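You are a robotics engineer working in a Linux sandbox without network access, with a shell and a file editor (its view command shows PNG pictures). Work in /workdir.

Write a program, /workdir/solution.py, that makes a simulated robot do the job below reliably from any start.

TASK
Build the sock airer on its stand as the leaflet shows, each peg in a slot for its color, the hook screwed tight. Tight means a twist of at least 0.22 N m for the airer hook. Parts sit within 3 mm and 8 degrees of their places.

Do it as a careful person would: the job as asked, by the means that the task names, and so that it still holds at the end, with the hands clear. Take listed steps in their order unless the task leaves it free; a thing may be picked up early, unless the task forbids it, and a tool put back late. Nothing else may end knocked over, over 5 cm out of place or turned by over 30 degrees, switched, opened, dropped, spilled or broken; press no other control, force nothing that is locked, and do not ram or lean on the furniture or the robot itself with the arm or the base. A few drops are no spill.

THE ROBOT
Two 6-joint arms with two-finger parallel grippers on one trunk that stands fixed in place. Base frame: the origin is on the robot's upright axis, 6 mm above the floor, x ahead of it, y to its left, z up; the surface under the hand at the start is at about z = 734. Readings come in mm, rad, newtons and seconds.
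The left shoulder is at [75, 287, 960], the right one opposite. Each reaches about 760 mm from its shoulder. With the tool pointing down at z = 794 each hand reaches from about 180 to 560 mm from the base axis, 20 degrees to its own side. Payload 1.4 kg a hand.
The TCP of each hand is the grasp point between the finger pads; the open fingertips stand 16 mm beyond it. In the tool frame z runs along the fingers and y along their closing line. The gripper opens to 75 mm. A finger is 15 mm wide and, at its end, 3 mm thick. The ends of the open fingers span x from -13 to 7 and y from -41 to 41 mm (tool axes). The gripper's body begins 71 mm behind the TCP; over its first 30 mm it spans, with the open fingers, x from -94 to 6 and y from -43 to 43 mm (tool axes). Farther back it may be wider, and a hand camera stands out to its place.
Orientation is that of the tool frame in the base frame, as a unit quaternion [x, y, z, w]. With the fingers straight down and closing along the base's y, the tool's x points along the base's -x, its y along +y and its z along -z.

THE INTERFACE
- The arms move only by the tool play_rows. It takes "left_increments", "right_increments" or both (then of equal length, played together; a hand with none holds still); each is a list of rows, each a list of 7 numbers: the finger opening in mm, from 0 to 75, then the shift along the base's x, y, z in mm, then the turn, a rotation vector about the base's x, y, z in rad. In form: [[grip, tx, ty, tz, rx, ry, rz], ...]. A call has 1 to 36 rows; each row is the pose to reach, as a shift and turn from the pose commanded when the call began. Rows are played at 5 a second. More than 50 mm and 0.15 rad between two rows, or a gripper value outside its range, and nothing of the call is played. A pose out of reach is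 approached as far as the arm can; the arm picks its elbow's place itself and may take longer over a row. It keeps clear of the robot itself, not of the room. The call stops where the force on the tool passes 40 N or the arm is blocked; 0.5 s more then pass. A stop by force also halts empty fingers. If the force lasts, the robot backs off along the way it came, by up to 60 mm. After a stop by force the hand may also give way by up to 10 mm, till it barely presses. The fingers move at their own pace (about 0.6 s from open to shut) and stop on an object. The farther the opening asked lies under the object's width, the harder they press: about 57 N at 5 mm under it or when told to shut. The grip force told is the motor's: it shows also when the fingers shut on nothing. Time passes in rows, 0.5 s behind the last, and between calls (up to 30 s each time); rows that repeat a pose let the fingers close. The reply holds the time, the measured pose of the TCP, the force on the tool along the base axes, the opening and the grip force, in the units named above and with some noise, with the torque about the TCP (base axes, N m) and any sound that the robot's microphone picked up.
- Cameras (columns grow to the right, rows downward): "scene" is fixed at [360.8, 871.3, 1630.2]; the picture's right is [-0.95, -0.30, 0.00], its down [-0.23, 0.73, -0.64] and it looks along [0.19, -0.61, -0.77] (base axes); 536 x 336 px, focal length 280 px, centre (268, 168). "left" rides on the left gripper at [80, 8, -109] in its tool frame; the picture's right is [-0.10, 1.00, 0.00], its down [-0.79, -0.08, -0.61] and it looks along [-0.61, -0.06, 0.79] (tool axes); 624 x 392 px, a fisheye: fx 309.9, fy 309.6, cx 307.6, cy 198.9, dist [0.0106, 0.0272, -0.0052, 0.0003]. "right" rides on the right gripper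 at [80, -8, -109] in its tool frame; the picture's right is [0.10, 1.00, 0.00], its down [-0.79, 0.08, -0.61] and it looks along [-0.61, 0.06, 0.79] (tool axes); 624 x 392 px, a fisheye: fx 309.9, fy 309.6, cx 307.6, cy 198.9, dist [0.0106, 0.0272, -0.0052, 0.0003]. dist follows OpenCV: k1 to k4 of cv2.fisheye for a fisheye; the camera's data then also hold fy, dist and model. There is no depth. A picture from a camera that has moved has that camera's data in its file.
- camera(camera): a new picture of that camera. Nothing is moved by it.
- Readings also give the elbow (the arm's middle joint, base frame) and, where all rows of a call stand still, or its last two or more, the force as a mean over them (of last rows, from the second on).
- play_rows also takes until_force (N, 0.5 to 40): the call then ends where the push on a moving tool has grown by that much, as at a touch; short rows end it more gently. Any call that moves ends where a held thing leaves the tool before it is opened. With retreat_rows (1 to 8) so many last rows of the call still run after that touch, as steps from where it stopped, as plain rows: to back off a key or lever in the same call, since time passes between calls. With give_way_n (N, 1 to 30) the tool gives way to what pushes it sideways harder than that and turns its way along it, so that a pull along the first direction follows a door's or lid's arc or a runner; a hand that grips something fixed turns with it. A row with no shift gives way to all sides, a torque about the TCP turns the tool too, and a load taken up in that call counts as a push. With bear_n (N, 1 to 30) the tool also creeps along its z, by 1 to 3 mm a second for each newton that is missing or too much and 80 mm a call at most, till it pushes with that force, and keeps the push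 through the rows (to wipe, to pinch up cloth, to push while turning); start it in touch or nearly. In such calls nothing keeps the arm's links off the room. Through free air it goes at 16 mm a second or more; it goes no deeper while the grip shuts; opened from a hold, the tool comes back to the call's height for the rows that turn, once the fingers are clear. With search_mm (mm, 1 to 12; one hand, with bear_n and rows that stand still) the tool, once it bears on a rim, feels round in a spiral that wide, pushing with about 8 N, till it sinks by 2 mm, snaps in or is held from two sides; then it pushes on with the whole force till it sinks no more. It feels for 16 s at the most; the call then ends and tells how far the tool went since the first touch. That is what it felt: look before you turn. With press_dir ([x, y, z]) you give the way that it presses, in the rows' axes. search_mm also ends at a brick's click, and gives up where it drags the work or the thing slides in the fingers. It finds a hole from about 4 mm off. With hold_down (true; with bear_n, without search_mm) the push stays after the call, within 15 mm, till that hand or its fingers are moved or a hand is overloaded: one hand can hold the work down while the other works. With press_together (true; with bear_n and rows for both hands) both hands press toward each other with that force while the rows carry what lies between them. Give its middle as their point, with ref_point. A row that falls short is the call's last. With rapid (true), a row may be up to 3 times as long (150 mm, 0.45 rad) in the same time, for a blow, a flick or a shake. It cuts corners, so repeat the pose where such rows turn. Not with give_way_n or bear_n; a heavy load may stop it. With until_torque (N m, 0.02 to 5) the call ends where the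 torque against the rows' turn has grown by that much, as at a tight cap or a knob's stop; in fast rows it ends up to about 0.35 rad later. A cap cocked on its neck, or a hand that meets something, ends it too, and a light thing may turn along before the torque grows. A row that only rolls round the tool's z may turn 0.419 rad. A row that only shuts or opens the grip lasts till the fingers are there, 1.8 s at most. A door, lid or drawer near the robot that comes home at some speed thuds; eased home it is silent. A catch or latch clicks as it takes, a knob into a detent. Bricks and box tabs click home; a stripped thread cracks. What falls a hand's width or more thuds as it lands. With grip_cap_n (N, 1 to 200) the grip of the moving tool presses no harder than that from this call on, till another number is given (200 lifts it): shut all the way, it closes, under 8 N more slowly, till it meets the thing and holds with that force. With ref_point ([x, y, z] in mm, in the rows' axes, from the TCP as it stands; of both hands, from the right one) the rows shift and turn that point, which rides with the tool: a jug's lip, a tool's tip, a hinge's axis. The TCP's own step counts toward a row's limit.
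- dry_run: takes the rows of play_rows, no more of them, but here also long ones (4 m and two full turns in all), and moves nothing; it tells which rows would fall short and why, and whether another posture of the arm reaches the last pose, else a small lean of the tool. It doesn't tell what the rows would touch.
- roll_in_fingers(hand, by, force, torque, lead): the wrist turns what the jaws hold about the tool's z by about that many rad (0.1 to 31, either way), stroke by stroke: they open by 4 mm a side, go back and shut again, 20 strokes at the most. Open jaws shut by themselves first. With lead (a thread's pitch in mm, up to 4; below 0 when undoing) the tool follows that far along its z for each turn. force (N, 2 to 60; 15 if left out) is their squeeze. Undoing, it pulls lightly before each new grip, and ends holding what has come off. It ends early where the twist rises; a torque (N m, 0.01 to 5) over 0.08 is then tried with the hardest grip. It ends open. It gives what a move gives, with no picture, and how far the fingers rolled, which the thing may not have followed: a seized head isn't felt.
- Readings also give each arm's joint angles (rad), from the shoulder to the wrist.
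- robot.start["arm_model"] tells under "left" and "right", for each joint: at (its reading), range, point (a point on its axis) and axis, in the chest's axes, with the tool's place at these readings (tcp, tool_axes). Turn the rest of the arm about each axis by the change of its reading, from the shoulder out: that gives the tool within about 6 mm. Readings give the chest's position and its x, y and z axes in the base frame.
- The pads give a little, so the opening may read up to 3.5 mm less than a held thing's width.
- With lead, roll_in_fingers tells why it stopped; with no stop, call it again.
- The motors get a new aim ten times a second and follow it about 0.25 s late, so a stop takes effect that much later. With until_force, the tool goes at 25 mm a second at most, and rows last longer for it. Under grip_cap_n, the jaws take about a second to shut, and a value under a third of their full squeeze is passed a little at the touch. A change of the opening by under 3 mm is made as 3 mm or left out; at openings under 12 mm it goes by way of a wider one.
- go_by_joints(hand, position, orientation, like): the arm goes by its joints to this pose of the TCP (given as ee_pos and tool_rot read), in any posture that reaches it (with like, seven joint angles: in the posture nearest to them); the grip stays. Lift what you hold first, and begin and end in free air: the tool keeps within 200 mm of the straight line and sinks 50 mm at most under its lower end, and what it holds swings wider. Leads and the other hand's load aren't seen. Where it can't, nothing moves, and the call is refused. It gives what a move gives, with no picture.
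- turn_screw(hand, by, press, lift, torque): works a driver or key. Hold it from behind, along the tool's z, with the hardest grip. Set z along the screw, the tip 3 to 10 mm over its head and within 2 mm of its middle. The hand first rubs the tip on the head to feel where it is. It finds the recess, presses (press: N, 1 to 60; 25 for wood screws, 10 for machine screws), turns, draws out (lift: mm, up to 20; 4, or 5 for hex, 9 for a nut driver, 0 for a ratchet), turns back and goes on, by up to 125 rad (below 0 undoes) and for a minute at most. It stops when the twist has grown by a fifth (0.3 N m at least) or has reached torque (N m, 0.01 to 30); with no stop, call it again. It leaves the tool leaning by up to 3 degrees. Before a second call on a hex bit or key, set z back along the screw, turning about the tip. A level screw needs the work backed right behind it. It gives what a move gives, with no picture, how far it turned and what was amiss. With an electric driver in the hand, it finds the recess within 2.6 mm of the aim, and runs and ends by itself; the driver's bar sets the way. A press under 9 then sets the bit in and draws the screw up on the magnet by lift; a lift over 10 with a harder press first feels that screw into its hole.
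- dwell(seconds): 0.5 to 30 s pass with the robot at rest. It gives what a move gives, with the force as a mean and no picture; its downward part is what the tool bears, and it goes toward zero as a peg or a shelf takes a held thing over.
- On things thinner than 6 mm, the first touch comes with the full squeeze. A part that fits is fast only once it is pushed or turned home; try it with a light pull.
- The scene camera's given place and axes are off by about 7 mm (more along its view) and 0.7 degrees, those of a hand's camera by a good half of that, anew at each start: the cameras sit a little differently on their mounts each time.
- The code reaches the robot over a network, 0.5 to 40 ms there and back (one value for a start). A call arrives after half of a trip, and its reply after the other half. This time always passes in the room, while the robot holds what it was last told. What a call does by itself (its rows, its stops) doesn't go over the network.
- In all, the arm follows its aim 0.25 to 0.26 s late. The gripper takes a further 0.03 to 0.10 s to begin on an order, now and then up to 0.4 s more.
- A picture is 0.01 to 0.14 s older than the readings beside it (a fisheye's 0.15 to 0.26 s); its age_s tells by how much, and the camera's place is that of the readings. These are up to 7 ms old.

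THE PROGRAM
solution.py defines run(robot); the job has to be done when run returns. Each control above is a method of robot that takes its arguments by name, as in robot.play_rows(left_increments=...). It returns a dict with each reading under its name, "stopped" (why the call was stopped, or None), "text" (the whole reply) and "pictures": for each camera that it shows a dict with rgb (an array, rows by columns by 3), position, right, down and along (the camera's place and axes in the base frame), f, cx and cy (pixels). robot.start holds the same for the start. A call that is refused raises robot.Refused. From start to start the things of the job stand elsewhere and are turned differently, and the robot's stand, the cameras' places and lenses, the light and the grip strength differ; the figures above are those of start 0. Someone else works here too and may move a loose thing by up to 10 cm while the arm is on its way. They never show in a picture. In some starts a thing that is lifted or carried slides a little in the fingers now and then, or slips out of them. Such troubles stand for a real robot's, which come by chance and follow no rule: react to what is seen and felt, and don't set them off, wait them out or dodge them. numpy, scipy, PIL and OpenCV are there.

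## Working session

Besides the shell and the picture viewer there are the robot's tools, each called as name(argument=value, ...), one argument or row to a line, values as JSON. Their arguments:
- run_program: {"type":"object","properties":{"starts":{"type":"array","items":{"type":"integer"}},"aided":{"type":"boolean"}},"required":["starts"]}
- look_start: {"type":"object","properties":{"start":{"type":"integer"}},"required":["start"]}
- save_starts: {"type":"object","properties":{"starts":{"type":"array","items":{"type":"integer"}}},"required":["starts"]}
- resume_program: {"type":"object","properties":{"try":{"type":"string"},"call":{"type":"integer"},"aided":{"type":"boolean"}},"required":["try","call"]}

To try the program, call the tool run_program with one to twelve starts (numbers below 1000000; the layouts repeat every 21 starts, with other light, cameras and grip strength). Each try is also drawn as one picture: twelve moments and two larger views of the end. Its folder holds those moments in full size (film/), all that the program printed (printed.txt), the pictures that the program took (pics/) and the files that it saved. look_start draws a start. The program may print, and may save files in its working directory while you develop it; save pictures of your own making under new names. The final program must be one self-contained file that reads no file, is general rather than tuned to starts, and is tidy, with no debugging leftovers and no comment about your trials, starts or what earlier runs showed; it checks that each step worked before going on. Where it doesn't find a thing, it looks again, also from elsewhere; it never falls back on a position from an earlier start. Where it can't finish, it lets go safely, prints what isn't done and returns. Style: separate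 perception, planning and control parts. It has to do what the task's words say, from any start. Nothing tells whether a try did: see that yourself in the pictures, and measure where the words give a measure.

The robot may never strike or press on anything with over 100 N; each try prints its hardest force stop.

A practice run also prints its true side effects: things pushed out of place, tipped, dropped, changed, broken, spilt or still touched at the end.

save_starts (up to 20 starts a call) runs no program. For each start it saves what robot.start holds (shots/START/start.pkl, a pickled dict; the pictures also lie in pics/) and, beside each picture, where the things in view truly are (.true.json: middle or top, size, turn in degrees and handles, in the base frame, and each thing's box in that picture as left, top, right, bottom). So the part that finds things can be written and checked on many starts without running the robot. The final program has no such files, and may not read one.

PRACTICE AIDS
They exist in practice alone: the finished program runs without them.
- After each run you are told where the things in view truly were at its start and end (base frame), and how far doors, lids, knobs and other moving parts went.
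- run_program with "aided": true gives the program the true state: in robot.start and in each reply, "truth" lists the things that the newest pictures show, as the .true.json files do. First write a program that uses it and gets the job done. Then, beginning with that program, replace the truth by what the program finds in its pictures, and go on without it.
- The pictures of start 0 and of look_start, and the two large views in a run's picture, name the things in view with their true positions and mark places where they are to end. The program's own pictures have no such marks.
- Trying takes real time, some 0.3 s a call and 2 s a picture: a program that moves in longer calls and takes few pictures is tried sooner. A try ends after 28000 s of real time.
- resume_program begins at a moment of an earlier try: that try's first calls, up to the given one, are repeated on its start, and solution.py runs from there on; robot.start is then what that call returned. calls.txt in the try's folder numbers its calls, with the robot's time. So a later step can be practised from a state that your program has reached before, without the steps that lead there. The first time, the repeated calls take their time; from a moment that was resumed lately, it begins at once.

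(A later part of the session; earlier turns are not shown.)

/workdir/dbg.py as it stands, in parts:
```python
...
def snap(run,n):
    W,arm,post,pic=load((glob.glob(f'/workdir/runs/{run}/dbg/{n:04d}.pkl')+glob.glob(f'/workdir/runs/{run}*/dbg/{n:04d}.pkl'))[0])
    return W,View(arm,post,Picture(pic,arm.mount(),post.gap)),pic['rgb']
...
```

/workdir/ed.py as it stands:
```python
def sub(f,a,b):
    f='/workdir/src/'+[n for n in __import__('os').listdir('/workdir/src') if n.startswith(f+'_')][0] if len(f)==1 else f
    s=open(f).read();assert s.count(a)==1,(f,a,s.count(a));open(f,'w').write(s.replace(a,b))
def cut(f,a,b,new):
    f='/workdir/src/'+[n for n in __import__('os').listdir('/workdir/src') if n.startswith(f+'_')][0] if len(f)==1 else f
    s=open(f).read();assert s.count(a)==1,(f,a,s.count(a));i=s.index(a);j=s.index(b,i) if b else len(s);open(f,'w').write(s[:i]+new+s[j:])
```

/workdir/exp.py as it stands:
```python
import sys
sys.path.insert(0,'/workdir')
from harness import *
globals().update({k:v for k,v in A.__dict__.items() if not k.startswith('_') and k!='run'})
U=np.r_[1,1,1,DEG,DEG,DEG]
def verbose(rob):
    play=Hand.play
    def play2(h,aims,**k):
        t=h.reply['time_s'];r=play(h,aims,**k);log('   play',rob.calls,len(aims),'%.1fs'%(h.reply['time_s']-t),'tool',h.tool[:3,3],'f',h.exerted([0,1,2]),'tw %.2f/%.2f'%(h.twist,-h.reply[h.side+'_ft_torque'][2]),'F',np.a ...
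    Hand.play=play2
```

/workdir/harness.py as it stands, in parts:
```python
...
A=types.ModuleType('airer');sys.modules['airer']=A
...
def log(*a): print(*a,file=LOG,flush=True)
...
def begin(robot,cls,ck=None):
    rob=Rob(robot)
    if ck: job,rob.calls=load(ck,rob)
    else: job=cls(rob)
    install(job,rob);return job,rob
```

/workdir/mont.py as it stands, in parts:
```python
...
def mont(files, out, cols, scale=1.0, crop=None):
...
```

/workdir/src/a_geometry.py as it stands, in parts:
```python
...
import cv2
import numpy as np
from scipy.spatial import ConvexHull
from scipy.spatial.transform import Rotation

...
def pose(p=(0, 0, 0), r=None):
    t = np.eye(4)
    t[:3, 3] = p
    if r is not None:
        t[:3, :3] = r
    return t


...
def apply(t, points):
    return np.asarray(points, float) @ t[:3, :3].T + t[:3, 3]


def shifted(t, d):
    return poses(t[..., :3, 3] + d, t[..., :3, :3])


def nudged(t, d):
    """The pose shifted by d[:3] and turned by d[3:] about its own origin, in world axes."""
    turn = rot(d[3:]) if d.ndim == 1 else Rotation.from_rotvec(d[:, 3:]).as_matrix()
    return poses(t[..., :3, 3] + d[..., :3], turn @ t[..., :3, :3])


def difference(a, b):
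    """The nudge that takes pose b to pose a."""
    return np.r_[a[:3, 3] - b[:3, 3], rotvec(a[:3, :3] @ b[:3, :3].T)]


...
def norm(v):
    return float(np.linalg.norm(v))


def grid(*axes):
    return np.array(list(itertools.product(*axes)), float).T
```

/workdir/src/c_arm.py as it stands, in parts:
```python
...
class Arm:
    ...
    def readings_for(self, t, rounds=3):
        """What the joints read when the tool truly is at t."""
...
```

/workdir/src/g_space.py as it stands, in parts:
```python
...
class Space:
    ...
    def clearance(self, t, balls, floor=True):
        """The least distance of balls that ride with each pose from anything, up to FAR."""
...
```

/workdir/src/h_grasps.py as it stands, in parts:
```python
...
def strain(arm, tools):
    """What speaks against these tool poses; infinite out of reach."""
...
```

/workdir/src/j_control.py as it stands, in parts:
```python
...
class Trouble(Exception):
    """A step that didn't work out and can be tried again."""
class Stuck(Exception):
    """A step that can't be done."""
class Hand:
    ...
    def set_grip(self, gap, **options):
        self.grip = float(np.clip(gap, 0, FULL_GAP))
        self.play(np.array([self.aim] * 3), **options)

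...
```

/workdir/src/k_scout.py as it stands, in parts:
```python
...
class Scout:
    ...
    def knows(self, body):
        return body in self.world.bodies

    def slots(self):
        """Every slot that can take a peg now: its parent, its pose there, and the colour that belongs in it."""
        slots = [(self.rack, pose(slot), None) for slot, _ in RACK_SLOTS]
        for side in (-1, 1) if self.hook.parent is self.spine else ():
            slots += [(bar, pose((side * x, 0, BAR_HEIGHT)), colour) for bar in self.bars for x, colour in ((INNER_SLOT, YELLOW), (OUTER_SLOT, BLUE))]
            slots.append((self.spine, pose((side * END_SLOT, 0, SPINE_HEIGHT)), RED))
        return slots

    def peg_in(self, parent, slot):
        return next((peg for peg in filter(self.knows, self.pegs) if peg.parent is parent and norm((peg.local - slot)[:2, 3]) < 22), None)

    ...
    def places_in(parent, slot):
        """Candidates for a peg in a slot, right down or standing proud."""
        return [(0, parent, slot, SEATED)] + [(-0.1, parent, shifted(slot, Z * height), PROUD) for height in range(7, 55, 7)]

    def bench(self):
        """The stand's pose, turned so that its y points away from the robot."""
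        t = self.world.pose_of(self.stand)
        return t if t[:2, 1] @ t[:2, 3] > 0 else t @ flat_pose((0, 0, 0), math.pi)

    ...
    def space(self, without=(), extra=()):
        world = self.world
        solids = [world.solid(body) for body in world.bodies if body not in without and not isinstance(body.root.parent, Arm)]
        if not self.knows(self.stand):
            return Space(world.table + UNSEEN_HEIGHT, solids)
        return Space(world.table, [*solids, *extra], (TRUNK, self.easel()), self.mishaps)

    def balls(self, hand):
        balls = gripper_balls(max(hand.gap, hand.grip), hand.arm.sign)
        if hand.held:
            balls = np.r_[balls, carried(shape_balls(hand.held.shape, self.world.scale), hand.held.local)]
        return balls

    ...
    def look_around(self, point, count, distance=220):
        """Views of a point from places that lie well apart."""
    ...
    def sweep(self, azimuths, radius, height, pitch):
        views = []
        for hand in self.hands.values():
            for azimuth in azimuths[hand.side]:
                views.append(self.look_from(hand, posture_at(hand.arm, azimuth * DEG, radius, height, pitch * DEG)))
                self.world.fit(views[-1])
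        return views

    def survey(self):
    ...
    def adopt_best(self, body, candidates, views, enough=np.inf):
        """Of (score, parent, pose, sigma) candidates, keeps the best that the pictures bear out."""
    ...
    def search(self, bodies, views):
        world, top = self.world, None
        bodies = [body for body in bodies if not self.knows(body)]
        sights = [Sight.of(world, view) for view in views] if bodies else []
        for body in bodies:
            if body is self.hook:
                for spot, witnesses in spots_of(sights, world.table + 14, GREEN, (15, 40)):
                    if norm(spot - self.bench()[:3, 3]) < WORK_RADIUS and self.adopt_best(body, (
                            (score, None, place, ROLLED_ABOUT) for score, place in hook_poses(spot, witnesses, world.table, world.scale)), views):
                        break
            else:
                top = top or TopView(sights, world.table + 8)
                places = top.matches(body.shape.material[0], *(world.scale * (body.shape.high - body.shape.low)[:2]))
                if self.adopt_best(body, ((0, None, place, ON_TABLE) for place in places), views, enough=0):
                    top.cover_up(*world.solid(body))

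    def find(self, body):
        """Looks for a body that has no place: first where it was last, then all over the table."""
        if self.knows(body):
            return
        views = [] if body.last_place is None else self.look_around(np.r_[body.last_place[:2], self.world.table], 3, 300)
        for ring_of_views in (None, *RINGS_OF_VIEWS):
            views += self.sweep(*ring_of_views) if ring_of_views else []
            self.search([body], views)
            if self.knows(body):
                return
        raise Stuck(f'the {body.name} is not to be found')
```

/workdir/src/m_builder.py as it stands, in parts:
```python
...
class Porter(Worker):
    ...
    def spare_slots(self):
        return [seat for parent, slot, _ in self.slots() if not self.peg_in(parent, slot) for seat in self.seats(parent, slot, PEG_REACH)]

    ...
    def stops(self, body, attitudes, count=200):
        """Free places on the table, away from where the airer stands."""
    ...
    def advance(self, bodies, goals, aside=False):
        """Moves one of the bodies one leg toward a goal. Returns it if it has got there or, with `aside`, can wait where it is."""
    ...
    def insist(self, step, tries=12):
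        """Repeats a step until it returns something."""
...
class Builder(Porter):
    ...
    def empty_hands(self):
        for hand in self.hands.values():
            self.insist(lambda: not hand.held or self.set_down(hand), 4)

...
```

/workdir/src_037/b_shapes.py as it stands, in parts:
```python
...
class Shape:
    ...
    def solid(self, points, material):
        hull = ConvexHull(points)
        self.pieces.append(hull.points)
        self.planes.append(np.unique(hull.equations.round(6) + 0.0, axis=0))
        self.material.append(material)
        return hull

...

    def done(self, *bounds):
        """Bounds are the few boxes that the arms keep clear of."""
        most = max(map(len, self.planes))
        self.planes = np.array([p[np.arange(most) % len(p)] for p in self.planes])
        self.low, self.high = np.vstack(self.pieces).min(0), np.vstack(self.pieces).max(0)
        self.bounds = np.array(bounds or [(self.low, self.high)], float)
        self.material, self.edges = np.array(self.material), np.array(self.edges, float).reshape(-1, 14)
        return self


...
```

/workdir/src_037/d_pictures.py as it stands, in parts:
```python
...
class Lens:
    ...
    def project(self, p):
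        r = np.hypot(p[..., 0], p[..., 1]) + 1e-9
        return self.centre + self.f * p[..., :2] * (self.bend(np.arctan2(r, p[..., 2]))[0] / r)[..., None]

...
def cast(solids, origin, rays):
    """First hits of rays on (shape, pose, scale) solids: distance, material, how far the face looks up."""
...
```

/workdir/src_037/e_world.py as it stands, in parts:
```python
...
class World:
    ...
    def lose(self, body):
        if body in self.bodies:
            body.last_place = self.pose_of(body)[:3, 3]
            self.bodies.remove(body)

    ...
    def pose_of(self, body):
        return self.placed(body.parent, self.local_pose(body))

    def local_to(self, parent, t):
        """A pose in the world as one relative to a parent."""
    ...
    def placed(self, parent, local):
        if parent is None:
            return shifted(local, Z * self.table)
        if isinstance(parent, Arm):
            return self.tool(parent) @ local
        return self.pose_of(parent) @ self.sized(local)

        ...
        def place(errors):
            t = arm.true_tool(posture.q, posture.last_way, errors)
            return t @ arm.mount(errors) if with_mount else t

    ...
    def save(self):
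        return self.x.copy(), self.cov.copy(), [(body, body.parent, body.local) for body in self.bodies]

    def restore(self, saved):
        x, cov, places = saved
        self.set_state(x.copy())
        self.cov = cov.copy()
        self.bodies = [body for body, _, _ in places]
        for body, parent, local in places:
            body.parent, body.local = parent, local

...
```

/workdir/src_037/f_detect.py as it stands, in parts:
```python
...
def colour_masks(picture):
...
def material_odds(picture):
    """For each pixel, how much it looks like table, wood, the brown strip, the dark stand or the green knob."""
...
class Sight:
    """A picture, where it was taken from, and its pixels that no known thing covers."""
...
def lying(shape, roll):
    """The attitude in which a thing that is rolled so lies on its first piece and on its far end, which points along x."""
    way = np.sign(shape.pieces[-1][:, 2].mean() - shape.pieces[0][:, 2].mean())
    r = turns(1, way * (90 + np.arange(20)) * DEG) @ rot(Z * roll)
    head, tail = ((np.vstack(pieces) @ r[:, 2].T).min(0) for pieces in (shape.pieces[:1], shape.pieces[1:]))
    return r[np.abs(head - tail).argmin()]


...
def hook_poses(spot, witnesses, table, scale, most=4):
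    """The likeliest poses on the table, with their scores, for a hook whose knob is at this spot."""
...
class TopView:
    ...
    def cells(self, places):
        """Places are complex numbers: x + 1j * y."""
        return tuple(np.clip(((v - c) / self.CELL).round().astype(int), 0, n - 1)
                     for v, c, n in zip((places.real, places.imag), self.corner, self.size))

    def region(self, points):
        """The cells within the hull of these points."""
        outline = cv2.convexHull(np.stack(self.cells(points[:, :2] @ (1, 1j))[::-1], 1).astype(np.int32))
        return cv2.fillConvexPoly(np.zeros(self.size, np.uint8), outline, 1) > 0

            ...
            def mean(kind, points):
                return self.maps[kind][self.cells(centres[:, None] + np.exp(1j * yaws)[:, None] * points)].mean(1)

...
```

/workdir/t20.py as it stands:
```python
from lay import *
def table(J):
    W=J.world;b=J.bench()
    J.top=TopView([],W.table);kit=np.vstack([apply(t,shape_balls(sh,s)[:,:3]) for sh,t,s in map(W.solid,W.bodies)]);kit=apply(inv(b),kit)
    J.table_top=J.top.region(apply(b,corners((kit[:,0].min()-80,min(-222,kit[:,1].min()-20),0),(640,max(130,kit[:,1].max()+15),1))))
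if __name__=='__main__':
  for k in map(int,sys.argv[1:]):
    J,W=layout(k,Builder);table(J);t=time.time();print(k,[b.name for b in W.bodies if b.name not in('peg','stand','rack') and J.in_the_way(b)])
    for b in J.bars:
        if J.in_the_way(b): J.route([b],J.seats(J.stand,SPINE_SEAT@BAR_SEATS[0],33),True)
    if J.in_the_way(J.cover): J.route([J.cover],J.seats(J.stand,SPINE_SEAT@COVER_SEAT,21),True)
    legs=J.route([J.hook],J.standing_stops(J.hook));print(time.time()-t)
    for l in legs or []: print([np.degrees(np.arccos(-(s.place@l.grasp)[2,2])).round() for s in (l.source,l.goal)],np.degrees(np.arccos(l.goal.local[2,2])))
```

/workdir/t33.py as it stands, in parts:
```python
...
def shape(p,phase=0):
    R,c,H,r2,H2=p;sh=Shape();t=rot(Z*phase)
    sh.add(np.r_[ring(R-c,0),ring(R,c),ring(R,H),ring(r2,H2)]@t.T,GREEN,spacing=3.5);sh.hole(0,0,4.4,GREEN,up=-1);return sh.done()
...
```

```bash
cd /workdir && cp -r src src_040 && cat dbg.py && cat > e.py <<'EOF'
from ed import *
sub('a','import numpy as np\n','import numpy as np\nfrom scipy import ndimage\n')
sub('b','''    def done(self, *bounds):''','''    def filling(self, count=250):
        """Points spread through what is made of the first piece's material."""
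        points = np.random.default_rng(0).uniform(self.low, self.high, (20 * count, 3))
        planes = self.planes[self.material == self.material[0]]
        return points[(planes[..., :3] @ points.T + planes[..., 3:] < 0).all(1).any(0)][:count]

    def done(self, *bounds):''')
open('src/f_detect.py','a').write('''

LOOKS_LIKE = {YELLOW: [WOOD], WOOD: [YELLOW, BROWN], BROWN: [WOOD, RED, YELLOW], RED: [BROWN]}


class Traces:
    """Where in space the pictures show a shape's colour that no known thing accounts for. Finds what lies anyhow."""

    CELL = 6.0

    def __init__(self, world, views, shape):
        self.shape, self.scale, self.floor, self.layers = shape, world.scale, world.table, []
        material, solids = shape.material[0], [world.solid(body) for body in world.bodies]
        for view in views:
            picture, camera = view.picture, world.camera(view)
            coloured = {**material_odds(picture), **colour_masks(picture)}[material] > 0.5
            rays = picture.lens.rays(np.dstack(np.indices(coloured.shape)[::-1])[::2, ::2]) @ camera[:3, :3].T
            depth, known, _ = (v.reshape(rays.shape[:2]) for v in cast(solids, camera[:3, 3], rays.reshape(-1, 3)))
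            explained = cv2.dilate(np.isin(known, [material, *LOOKS_LIKE.get(material, ())]).astype(np.uint8), np.ones((3, 3), np.uint8))
            votes = np.where(coloured, cv2.resize(explained, coloured.shape[::-1]) == 0, -1.5) * picture.free
            self.layers.append((picture.lens, inv(camera), cv2.GaussianBlur(votes.astype(np.float32), (0, 0), 1.5),
                                np.minimum(depth, 1e4).astype(np.float32)))

    def votes(self, points):
        """For rows of points: by how many pictures each is borne out, less those that speak against it."""
        total = 0
        for lens, to_camera, votes, depth in self.layers:
            seen = apply(to_camera, points).astype(np.float32)
            uv = lens.project(seen).astype(np.float32)
            in_sight = np.linalg.norm(seen, axis=-1) < cv2.remap(depth, uv / 2, None, cv2.INTER_NEAREST)
            total = total + in_sight * cv2.remap(votes, uv, None, cv2.INTER_LINEAR)
        return np.where(points[..., 2] > self.floor, total, -len(self.layers))

    def clouds(self, centre, radius, most=3):
        """The points of the largest lumps about a place."""
        steps = np.arange(-radius, radius, self.CELL)
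        points = np.stack(np.meshgrid(self.floor + np.arange(4, 140, self.CELL), centre[1] + steps, centre[0] + steps, indexing='ij')[::-1], -1)
        votes = np.array([self.votes(level) for level in points])
        labels, count = ndimage.label(ndimage.binary_dilation(votes > 1.3))
        labels[votes <= 1.3] = 0
        weights = np.bincount(labels.ravel(), votes.ravel(), count + 1)[1:]
        return [points[labels == k + 1] for k in np.argsort(-weights)[:most] if weights[k] > 15]

    def poses(self, cloud, most=4):
        """The poses in which the shape fills a lump best, with their scores."""
        rng, filling = np.random.default_rng(0), self.scale * self.shape.filling()
        middle = filling.mean(0)
        own, lump = (np.linalg.eigh(np.cov(points.T))[1] for points in (filling, cloud))
        own, lump = own * np.linalg.det(own), lump * np.linalg.det(lump)
        own_spread = np.r_[6, 6, 10, np.minimum(0.5, 6 / np.linalg.norm(np.cross((filling - middle)[:, None], own.T), axis=-1).mean(0))]
        found = []
        for flip, roll in grid((0, math.pi), np.arange(4) * math.pi / 2).T:
            t, spread = pose(cloud.mean(0), lump @ rot(X * flip) @ rot(Z * roll)), own_spread
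            for _ in range(14):
                steps = rng.normal(size=(100, 6)) * spread
                tried = t @ nudged(np.eye(4), steps) @ pose(-middle @ own, own.T)
                scores = self.votes(filling @ tried[:, :3, :3].transpose(0, 2, 1) + tried[:, None, :3, 3]).mean(1)
                best = steps[np.argsort(-scores)[:12]]
                t, spread = t @ nudged(np.eye(4), best.mean(0)), 0.4 * spread + 0.6 * np.sqrt((best ** 2).mean(0))
            found.append((scores.max() / len(self.layers), t @ pose(-middle @ own, own.T)))
        return sorted(found, key=lambda one: -one[0])[:most]
''')
EOF
python3 e.py
cat > t52.py <<'EOF'
from dbg import *
import time,sys
run=sys.argv[1];ns=[int(a) for a in sys.argv[2:]]
snaps=[snap(run,n) for n in ns];W=snaps[-1][0];views=[]
for w,v,rgb in snaps:
    v.arm=W.arms[v.arm.side];views.append(v)
mont([s[2][...,::-1] for s in snaps],'v/m.png',2)
U=np.r_[1,1,1,DEG,DEG,DEG]
for b in list(W.bodies):
    if b.name in('rack','stand'):continue
    T=W.pose_of(b);sv=W.save();W.lose(b);t0=time.process_time()
    tr=Traces(W,views,b.shape);t1=time.process_time();cl=tr.clouds(T[:3,3]+(40,30,0),250);t2=time.process_time()
    ps=tr.poses(cl[0]) if cl else []
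    print(b.name,b.shape.material[0],b.parent.name,T[:3,3],[(len(c),c.mean(0)-T[:3,3]) for c in cl],'%.1f %.1f %.1f'%(t1-t0,t2-t1,time.process_time()-t2),[('%.2f'%s,difference(p,T)/U) for s,p in ps[:2]])
    W.restore(sv)
EOF
python3 t52.py 038 1082 1084 1087 | sed 's/array//g; s/  */ /g'
```

```text
from harness import *
globals().update({k:v for k,v in A.__dict__.items() if not k.startswith('_') and k!='run'})
from mont import mont
U=np.r_[1,1,1,DEG,DEG,DEG]
def snap(run,n):
    W,arm,post,pic=load((glob.glob(f'/workdir/runs/{run}/dbg/{n:04d}.pkl')+glob.glob(f'/workdir/runs/{run}*/dbg/{n:04d}.pkl'))[0])
    return W,View(arm,post,Picture(pic,arm.mount(),post.gap)),pic['rgb']
def resid(W,v,rgb,box,zoom=4,gain=6):
    im=cv2.resize(rgb[...,::-1],None,fx=zoom,fy=zoom,interpolation=cv2.INTER_CUBIC);c=W.camera(v);sol={b:W.solid(b) for b in W.bodies}
    for b in W.bodies:
        e=v.picture.find_edges(v.picture.predict_edges(c,sol[b],sol.values()),2.5)
        if not len(e.point): continue
        m=W.residuals(v,b,e)[0];p0=e.pixel-m[:,None]*e.normal
        for p,n,r in zip(p0,e.normal,m):
            P=lambda x:tuple((((x+0.5)*zoom-0.5)*8).astype(int))
            cv2.line(im,P(p),P(p+n*r*gain),(0,0,255),1,cv2.LINE_AA,3);cv2.circle(im,P(p),10,(255,0,0),-1,cv2.LINE_AA,3)
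    return im[box[1]*zoom:box[3]*zoom,box[0]*zoom:box[2]*zoom]
peg 6 rack [ 300.5 -312.9 799.4] [] 0.5 0.0 0.0 []
peg 6 rack [ 366.7 -159.5 799.5] [(30, ([247. , 215.6, 65.9]))] 0.5 0.0 0.5 [('0.20', ([248.3, 214.4, 67.8, 92.7, 24.8, 24.9])), ('0.20', ([248.3, 214.3, 67.8, 92.6, 25.2, 24.3]))]
peg 7 rack [ 361. -212.3 799.5] [] 0.5 0.0 0.0 []
peg 6 rack [ 355.3 -265.2 799.4] [] 0.5 0.0 0.0 []
peg 6 rack [ 410. -217.6 799.4] [(27, ([204.4, 271.8, 66. ]))] 0.5 0.0 0.5 [('0.42', ([ 203.5, 273.2, 66.9, -9.6, 7.3, -152.9])), ('0.42', ([ 203.8, 273.1, 66.9, -6.3, 11.4, -153.2]))]
peg 6 rack [ 398.6 -323.2 799.5] [] 0.5 0.0 0.0 []
peg 7 rack [ 453.2 -275.7 799.5] [] 0.5 0.0 0.0 []
spine 1 stand [496.1 72.9 808.8] [(761, ([-197.9, 155.3, -35. ])), (87, ([ 13.7, 137.7, 5.2])), (22, ([258.8, -0.7, -34. ]))] 0.5 0.0 0.5 [('0.48', ([-198.3, 174. , -9.1, -40.9, -158.9, -31.9])), ('0.48', ([-209.7, 154.3, -15.3, -157. , 46. , -23. ]))]
cross bar 1 spine [496.6 72.7 822.4] [(744, ([-198.1, 155.9, -48.5])), (116, ([ 95.3, -10.3, -0.2])), (84, ([34.2, -2.6, 5.2]))] 0.5 0.0 0.5 [('0.55', ([-211.9, 162. , -42.2, -28.3, -34.1, 55.3])), ('0.53', ([-212.1, 155.3, -48.6, 19. , 8.3, -108.9]))]
cross bar 1 spine [506.8 170.7 822.5] [(447, ([-201.3, 61.8, -43.4])), (92, ([ 99.3, -10.6, 6. ])), (74, ([-115.1, 32.2, 9.4]))] 0.5 0.0 0.5 [('0.56', ([-232.9, 62.7, -35.4, 126.9, 49.1, 52. ])), ('0.55', ([-220.7, 64.7, -42.8, 40.5, -33.7, -115. ]))]
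cross bar 1 spine [485.6 -25.2 822.4] [(876, ([-194.6, 239. , -50.8])), (75, ([88.5, -7.5, 1.3])), (70, ([35. , -2.3, 6.3]))] 0.5 0.0 0.5 [('0.56', ([-213.4, 257.4, -34.6, 132.4, 49.2, 49.4])), ('0.56', ([-211.7, 257.5, -44. , 19.2, -14. , 62.5]))]
cover strip 2 spine [496.5 73.3 834.2] [] 0.5 0.0 0.0 []
hook 8 spine [496.3 72.7 844.5] [(60, ([-1.9, 2.7, 9.8]))] 0.5 0.0 0.5 [('0.72', ([ -2.3, 2.4, 20.1, 165. , 53.4, 7.5])), ('0.72', ([ -2. , 3. , 19.9, 162.4, 54.6, 4.3]))]
peg 5 cross bar [555.4 65.8 834.3] [(71, ([210. , 23.9, -52. ]))] 0.5 0.0 0.5 [('0.42', ([201.4, 13.3, -54.9, 105.4, -6.5, -45.1])), ('0.42', ([201.4, 13.4, -54.9, 105.7, -6.4, -45.2]))]
peg 5 cross bar [565.7 162.2 834.8] [(75, ([200.2, -72.4, -51.8]))] 0.5 0.0 0.5 [('0.42', ([ 191.2, -83.1, -55.4, -4.1, -116.9, 80.2])), ('0.42', ([ 191.2, -83. , -55.4, -4.3, -117. , 80.2]))]
peg 5 cross bar [544.1 -31.8 834.4] [(73, ([222.3, 123.2, -50.8]))] 0.5 0.0 0.5 [('0.42', ([ 212.8, 111. , -55. , -6.5, -119.1, 78.8])), ('0.42', ([ 212.7, 110.9, -54.9, -6.3, -119.1, 78.5]))]
peg 5 cross bar [438. 80.2 834.9] [(579, ([-166.4, 136.1, -60.6]))] 0.5 0.0 0.5 [('0.50', ([-175.4, 150.6, -46.7, -84.1, -44.5, -106.5])), ('0.50', ([-191.6, 119.4, -60.7, 55.7, -90.7, 32.1]))]
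peg 5 cross bar [427.1 -18.7 834.5] [(598, ([-160.8, 229.9, -61.9]))] 0.5 0.0 0.5 [('0.50', ([-159.6, 257.2, -44.2, -81.3, -50.5, -109.2])), ('0.50', ([-164.5, 249.6, -46.3, -41.9, 70.2, 43.4]))]
peg 5 cross bar [448. 177.8 834.4] [(543, ([-172.8, 42.6, -59.2])), (19, ([ 0.3, -4. , -39.9]))] 0.5 0.0 0.5 [('0.53', ([-176.9, 61.4, -40.8, 35.9, 92.4, 110.1])), ('0.50', ([-182.1, 51.1, -51.6, -11.9, 77.3, 79.6]))]
```

View /workdir/v/m.png

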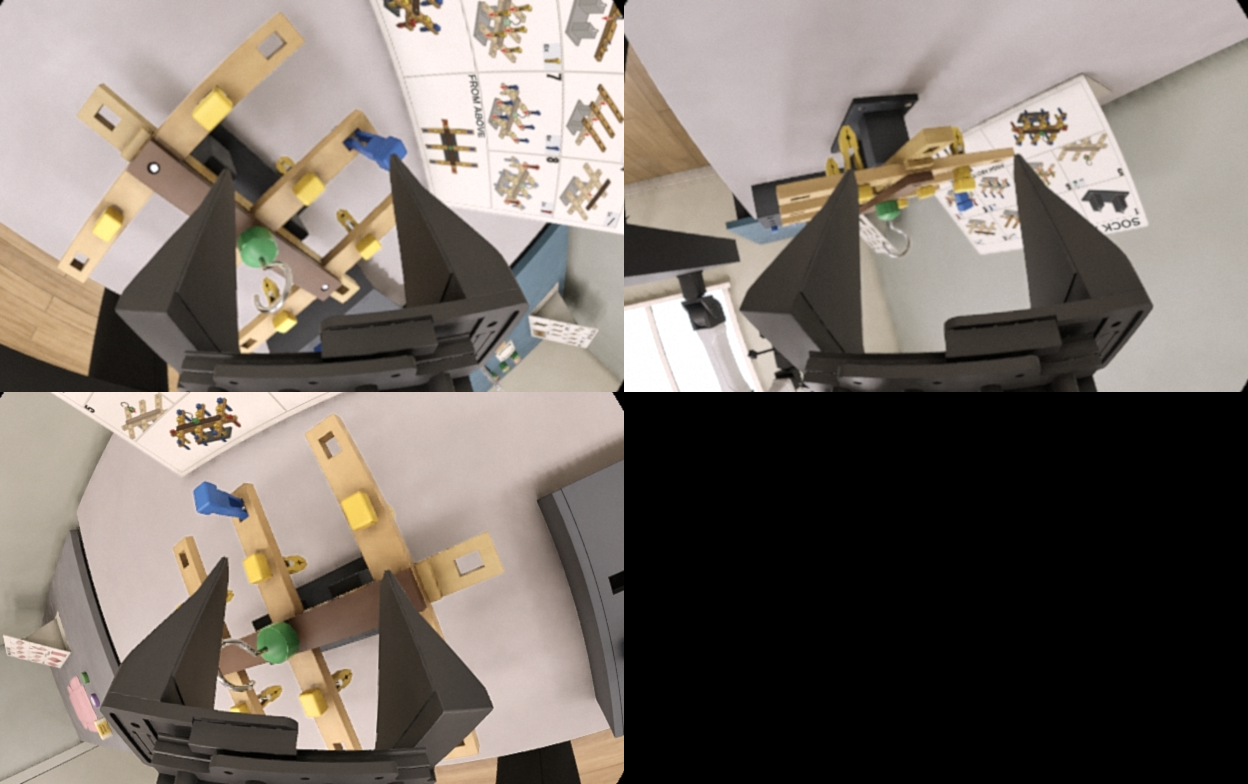

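```bash
cd /workdir && cat > e.py <<'EOF'
from ed import *
cut('f','LOOKS_LIKE = ','    def votes(','''LOOKS_LIKE = {YELLOW: [WOOD], WOOD: [YELLOW, BROWN], BROWN: [RED, YELLOW], RED: [BROWN]}


class Traces:
    """Where over the table the pictures show a shape's colour that no known thing accounts for. Finds what lies anyhow."""

    def __init__(self, world, views, shape, top, area):
        self.shape, self.scale, self.floor, self.layers = shape, world.scale, world.table, []
        self.xy = top.xy[ndimage.find_objects(area.astype(int))[0]][::2, ::2]
        material, solids = shape.material[0], [world.solid(body) for body in world.bodies]
        for view in views:
            picture, camera = view.picture, world.camera(view)
            coloured = {**material_odds(picture), **colour_masks(picture)}[material] > 0.5
            rays = picture.lens.rays(np.dstack(np.indices(coloured.shape)[::-1])[::2, ::2]) @ camera[:3, :3].T
            depth, known, _ = (v.reshape(rays.shape[:2]) for v in cast(solids, camera[:3, 3], rays.reshape(-1, 3)))
            ground = camera[:3, 3] + rays * (camera[2, 3] - world.table) / np.maximum(-rays[..., 2:], 1e-2)
            explained = np.isin(known, [material, *LOOKS_LIKE.get(material, ())]) | np.isinf(depth) & ~area[top.cells(ground @ (1, 1j, 0))]
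            explained = cv2.resize(cv2.dilate(explained.astype(np.uint8), np.ones((3, 3), np.uint8)), coloured.shape[::-1])
            votes = np.where(coloured, explained == 0, -1.5) * picture.free
            self.layers.append((picture.lens, inv(camera), cv2.GaussianBlur(votes.astype(np.float32), (0, 0), 1.5),
                                np.minimum(depth, 1e4).astype(np.float32)))

''')
cut('f','    def clouds(','        labels, count','''    def clouds(self):
        """The points of each lump, the largest first."""
        points = np.array([np.dstack([self.xy, np.full(self.xy.shape[:2], self.floor + height)]) for height in range(4, 140, 5)])
        votes = np.array([self.votes(level) for level in points])
''')
sub('f','np.argsort(-weights)[:most]','np.argsort(-weights)')
sub('k','''            else:
                top = top or TopView''','''            elif body in self.pegs:
                near = [(parent, slot) for parent, slot, _ in self.slots()
                        if norm(world.placed(parent, slot)[:2, 3] - body.last_place[:2]) < 25 and not self.peg_in(parent, slot)]
                self.adopt_best(body, [place for slot in near for place in self.places_in(*slot)], views)
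            else:
                top = top or TopView''')
cut('k','    def find(self, body):',None,'''    def placing(self, body, t):
        """The parent, pose and sigma for a body that has been made out at this pose."""
        world = self.world
        if body.shape in (BAR, COVER) and t[2, 2] < 0:
            t = t @ pose(Z * body.shape.high[2] * world.scale, rot(X * math.pi))
        for parent, slot, _ in self.slots() if body in self.pegs and t[2, 2] > UPRIGHT else ():
            mouth = apply(inv(t), world.placed(parent, slot)[:3, 3])
            if norm(mouth[:2]) < 7 and -PEG_REACH < mouth[2] < 6:
                return parent, world.local_to(parent, t), PROUD
        return None, world.local_to(None, t), ANYHOW

    def track_down(self, body, views):
        """Takes a closer look at each trace of a body that may lie anyhow and on anything."""
        world, area = self.world, self.top.region(self.top.xy[self.table_top])
        for trace in Traces(world, views, body.shape, self.top, area).clouds()[:3]:
            near = self.look_around(trace.mean(0), 4, 200 + 100 * (body in self.strips))
            traces = Traces(world, near, body.shape, self.top, area)
            cloud = next((cloud for cloud in traces.clouds() if np.linalg.norm(cloud - trace.mean(0), axis=1).min() < 60), trace)
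            if body is self.hook:
                spot = cloud.mean(0)
                floor, witnesses = max(world.table, spot[2] - KNOB_RADIUS), [(Sight.of(world, view, world.bodies), spot) for view in near]
                found = [(score, shifted(t, Z * floor)) for score, t in hook_poses(spot, witnesses, floor, world.scale)]
            else:
                found = traces.poses(cloud)
            note('trace', len(trace), trace.mean(0), len(cloud), [('%.2f' % score, t[:3, 3], t[2, :3]) for score, t in found])
            if self.adopt_best(body, [(score, *self.placing(body, t)) for score, t in found], near):
                return

    def find(self, body):
        """Looks for a body that has no place: first where it was last, then all over the table."""
        views, rings = [], list(RINGS_OF_VIEWS)
        while not self.knows(body):
            if not views and body.last_place is not None:
                views = self.look_around(np.r_[body.last_place[:2], self.world.table + 30], 4, 280)
            elif rings:
                views += self.sweep(*rings.pop(0))
            else:
                raise Stuck(f'the {body.name} is not to be found')
            views = views or self.sweep(*rings.pop(0))
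            self.search([body], views)
            if not self.knows(body):
                self.track_down(body, views)
''')
EOF
python3 e.py; cat sol_peg1.py; cat t46.py | head -70
```

```text
import sys
sys.path.insert(0,'/workdir')
from exp import *
import traceback
def run(robot):
    J,rob=begin(robot,Builder);verbose(rob);W=J.world;t0=time.time();log('wall',t0)
    J.survey();J.fit_spine()
    slots=[(J.spine,pose((s*END_SLOT,0,SPINE_HEIGHT)),RED) for s in(-1,1)]
    old=J.slots;J.slots=lambda:old()+slots
    rng=np.random.default_rng(1);po=A.pinches_of
    def true_pride(slot):
        p=W.placed(J.spine,slot)[:3,3];T=rob.truth.get('things',[]) if isinstance(rob.truth,dict) else rob.truth
        sp=[t['centre'][2] for t in T if 'spine' in t['name']];t=min((t for t in T if 'peg' in t['name']),key=lambda t:norm((p-t['centre'])[:2]),default=None)
        return t and (t['centre'][2]-(sp[0] if sp else np.nan)+32*W.scale)
    pegs=[p for p in J.pegs if p.shape is PEGS[RED]];held={}
    for trial in range(10):
        k=trial%2;slot=slots[k][1];push=(1.2,0.6,2.0)[trial//2%3];want=rng.uniform(10,55);wide=rng.random()<0.4
        A.pinches_of=lambda *a:[(t,abs(np.degrees(np.arccos(-t[2,2]))-want)/10+2*((w>19*W.scale)!=wide),w) for t,c,w in po(*a)]
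        def put(hand,goal):
            body=hand.held
            def target(h=0.0): return shifted(W.placed(goal.parent,goal.local),Z*h)@inv(body.local)
            J.go(hand,hand.arm.readings_for(target(goal.lift)));J.check_grip(hand);hand.move_to(target(goal.depth+10));J.check_grip(hand);c=rob.calls
            a=hand.lower(target(),apply(body.local,Z*body.shape.low[2]*W.scale),goal.depth,3.0,goal.depth-3);c1=rob.calls
            laps=[];A.note=lambda *x:(log(*x),laps.append('%.0f'%float(x[0].split()[-1])) if 'lap' in x[0] else 0)
            b=hand.work_down(target(),7,push);A.note=log
            print(trial,hand.side[0],goal.parent.name,'tilt %.0f w%.0f push %.1f'%(np.degrees(np.arccos(-hand.tool[2,2])),hand.gap,push),'entry %.0f/%d'%(a,c1-c),' '.join(laps),end=' ')
        J.put=put
        try:
            for _ in range(3):
                peg=J.peg_in(J.spine,slot);cand=[peg] if peg else [p for p in J.pegs if p.parent is J.rack and p.shape is PEGS[(YELLOW,BLUE)[k]]]
                if J.advance(cand,lambda:J.seats(J.spine,slot,PEG_REACH)): break
            print('seen %.1f true %.1f'%(J.pride(J.peg_in(J.spine,slot)),true_pride(slot)))
        except Trouble as e:
            print('trouble',e,true_pride(slot));J.back_off()
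            for p in J.pegs:
                if not J.knows(p) and p.parent is J.spine and not J.peg_in(J.spine,slot): W.attach(p,J.spine,shifted(slot,Z*np.clip(np.nan_to_num(true_pride(slot)),0,50)),PROUD)
            J.pegs=[p for p in J.pegs if J.knows(p)]
        except Exception: log(traceback.format_exc());print('exc');break
    log('wall',time.time());print('wall %.0f'%(time.time()-t0))
"""offline dry run of the plans, with teleporting hands"""
from t20 import *
import sys,traceback
class Dry(Builder):
    def take(s,h,leg):
        b=leg.source.body;s.world.postures[h.arm]=Posture(h.arm.readings_for(shifted(leg.source.place,Z*leg.source.lift)@leg.grasp),np.zeros(6),leg.width)
        s.world.attach(b,h.arm,inv(leg.grasp),np.zeros(6));h.held,h.held_width=b,leg.width;h.grip=leg.width
        s.out.append(h.side[0]+b.name[:2]+'%d'%(np.degrees(np.arccos(-(leg.source.place@leg.grasp)[2,2]))+.5)+('x' if b in s.pegs and leg.width>19*s.world.scale else ''))
    def put(s,h,g):
        if not find_way(h.arm,h.q,h.arm.readings_for(shifted(g.place,Z*g.lift)@inv(h.held.local)),s.space(),s.balls(h)): s.out[-1]+='NOWAY'
    def let_go(s,h,g):
        b,h.held=h.held,None
        s.out[-1]+='_' if g.parent is None else 'R' if g.parent is s.rack else 'T%d'%(g.turn/DEG) if g.turn else '^%.1f'%g.cost if g.cost else ''
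        s.world.attach(b,g.parent,settled(b.shape,s.world.scale,g.local) if g.parent is None else g.local if g.turn else g.rest,SEATED)
    def drag(s,b,way):
        p=plan_touch(list(s.hands),s.space(),top_points(*s.world.solid(b)),way);s.out.append('DRAG%s(%d,%d)%s'%(b.name[:2],*way[:2],p[0].side[0] if p else 'NO'))
        if p: b.local=shifted(b.local,way)
        return bool(p)
    def stroke(s,h,g,w,lo,hi):
        s.out.append('screw %s%d/%d'%(h.side[0],np.degrees(np.arccos(-g[2,2])),(hi-lo)/DEG));s.hook.local=HOOK_SEAT@flat_pose((0,0,0),s.yaw);h.rise=lambda *a:None;return True
    def confirm(s,*a): pass
if __name__=='__main__':
  if len(sys.argv)!=2: A.note=lambda *a:None
  for k in map(int,sys.argv[1:] or range(21)):
    J,W=layout(k,Dry);table(J);J.out=[];J.yaw=k;t=time.time()
    for name,step in J.steps()[1:]:
        try: step();J.out.append('|')
        except Stuck as e: J.out.append('STUCK %s'%e)
    print(k,'%.0fs'%(time.time()-t),*J.out,flush=True)
```

```bash
cd /workdir && cat > drops.py <<'EOF'
from exp import *
import traceback
def drop_test(J,rob,plan,seed=0):
    W=J.world;rng=np.random.default_rng(seed)
    for kind,where in plan:
        loose=[p for p in J.pegs if J.knows(p) and p.parent is J.rack]
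        b={'peg':loose[rng.integers(len(loose))],'bar':J.bars[rng.integers(3)],'cover':J.cover,'spine':J.spine,'hook':J.hook}[kind]
        if not J.knows(b): continue
        goals=(lambda:[s for s in J.spare_slots() if s.parent is J.rack]) if kind=='peg' else lambda:J.stops(b,[np.eye(3) if kind!='hook' else lying(HOOK,70*DEG)])
        def deliver(hand,goal):
            del J.deliver
            for _ in range(400):
                p={'rack':apply(W.pose_of(J.rack),np.r_[rng.uniform(-90,90,2),0]),'stand':apply(W.pose_of(J.stand),np.r_[rng.uniform(-70,70,2),0]),'frame':apply(W.pose_of(J.stand),np.r_[rng.uniform(-120,120,2),0]),'table':apply(J.bench(),np.r_[rng.uniform(-300,-120),rng.uniform(-100,60),0])}[where]
                t=W.pose_of(b);t=nudged(t,np.r_[(p-t[:3,3])[:2],W.table+(185 if kind=='peg' else 135)-t[2,3],Z*rng.uniform(-1.5,1.5)])@inv(b.local)
                if np.isfinite(strain(hand.arm,t[None]))[0] and J.space().clearance(t,J.balls(hand))>15: J.go(hand,hand.arm.readings_for(t));break
            hand.held=None;W.lose(b);hand.set_grip(hand.held_width+8);raise Trouble('dropped %s over %s %s'%(kind,where,b.last_place))
        J.deliver=deliver
        try: J.insist(lambda:J.advance([b],goals),7);A.print('recovered')
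        except Stuck as e: A.print('STUCK',e);J.empty_hands()
        except Exception: log(traceback.format_exc());print('exc');J.empty_hands()
        J.__dict__.pop('deliver',0)
EOF
cat > solution.py <<'EOF'
import sys,os
sys.path.insert(0,'/workdir')
from exp import *
from drops import drop_test
import sol_full
def run(robot):
    k=int(os.getcwd().split('start')[-1].split('_')[0].split('/')[0])
    if k<21: return sol_full.run(robot)
    J,rob=begin(robot,Builder);verbose(rob);A.print=lambda *a:(log('PRINT',rob.calls,*a),print(rob.calls,*a))
    J.survey()
    drop_test(J,rob,[('peg',w) for w in 'table rack stand rack table rack stand rack'.split()] if k==25 else [('bar','stand'),('cover','rack'),('hook','stand'),('spine','stand'),('bar','rack'),('hook','rack'),('spine','table'),('cover','stand')])
EOF
```

```text
(no output)
```

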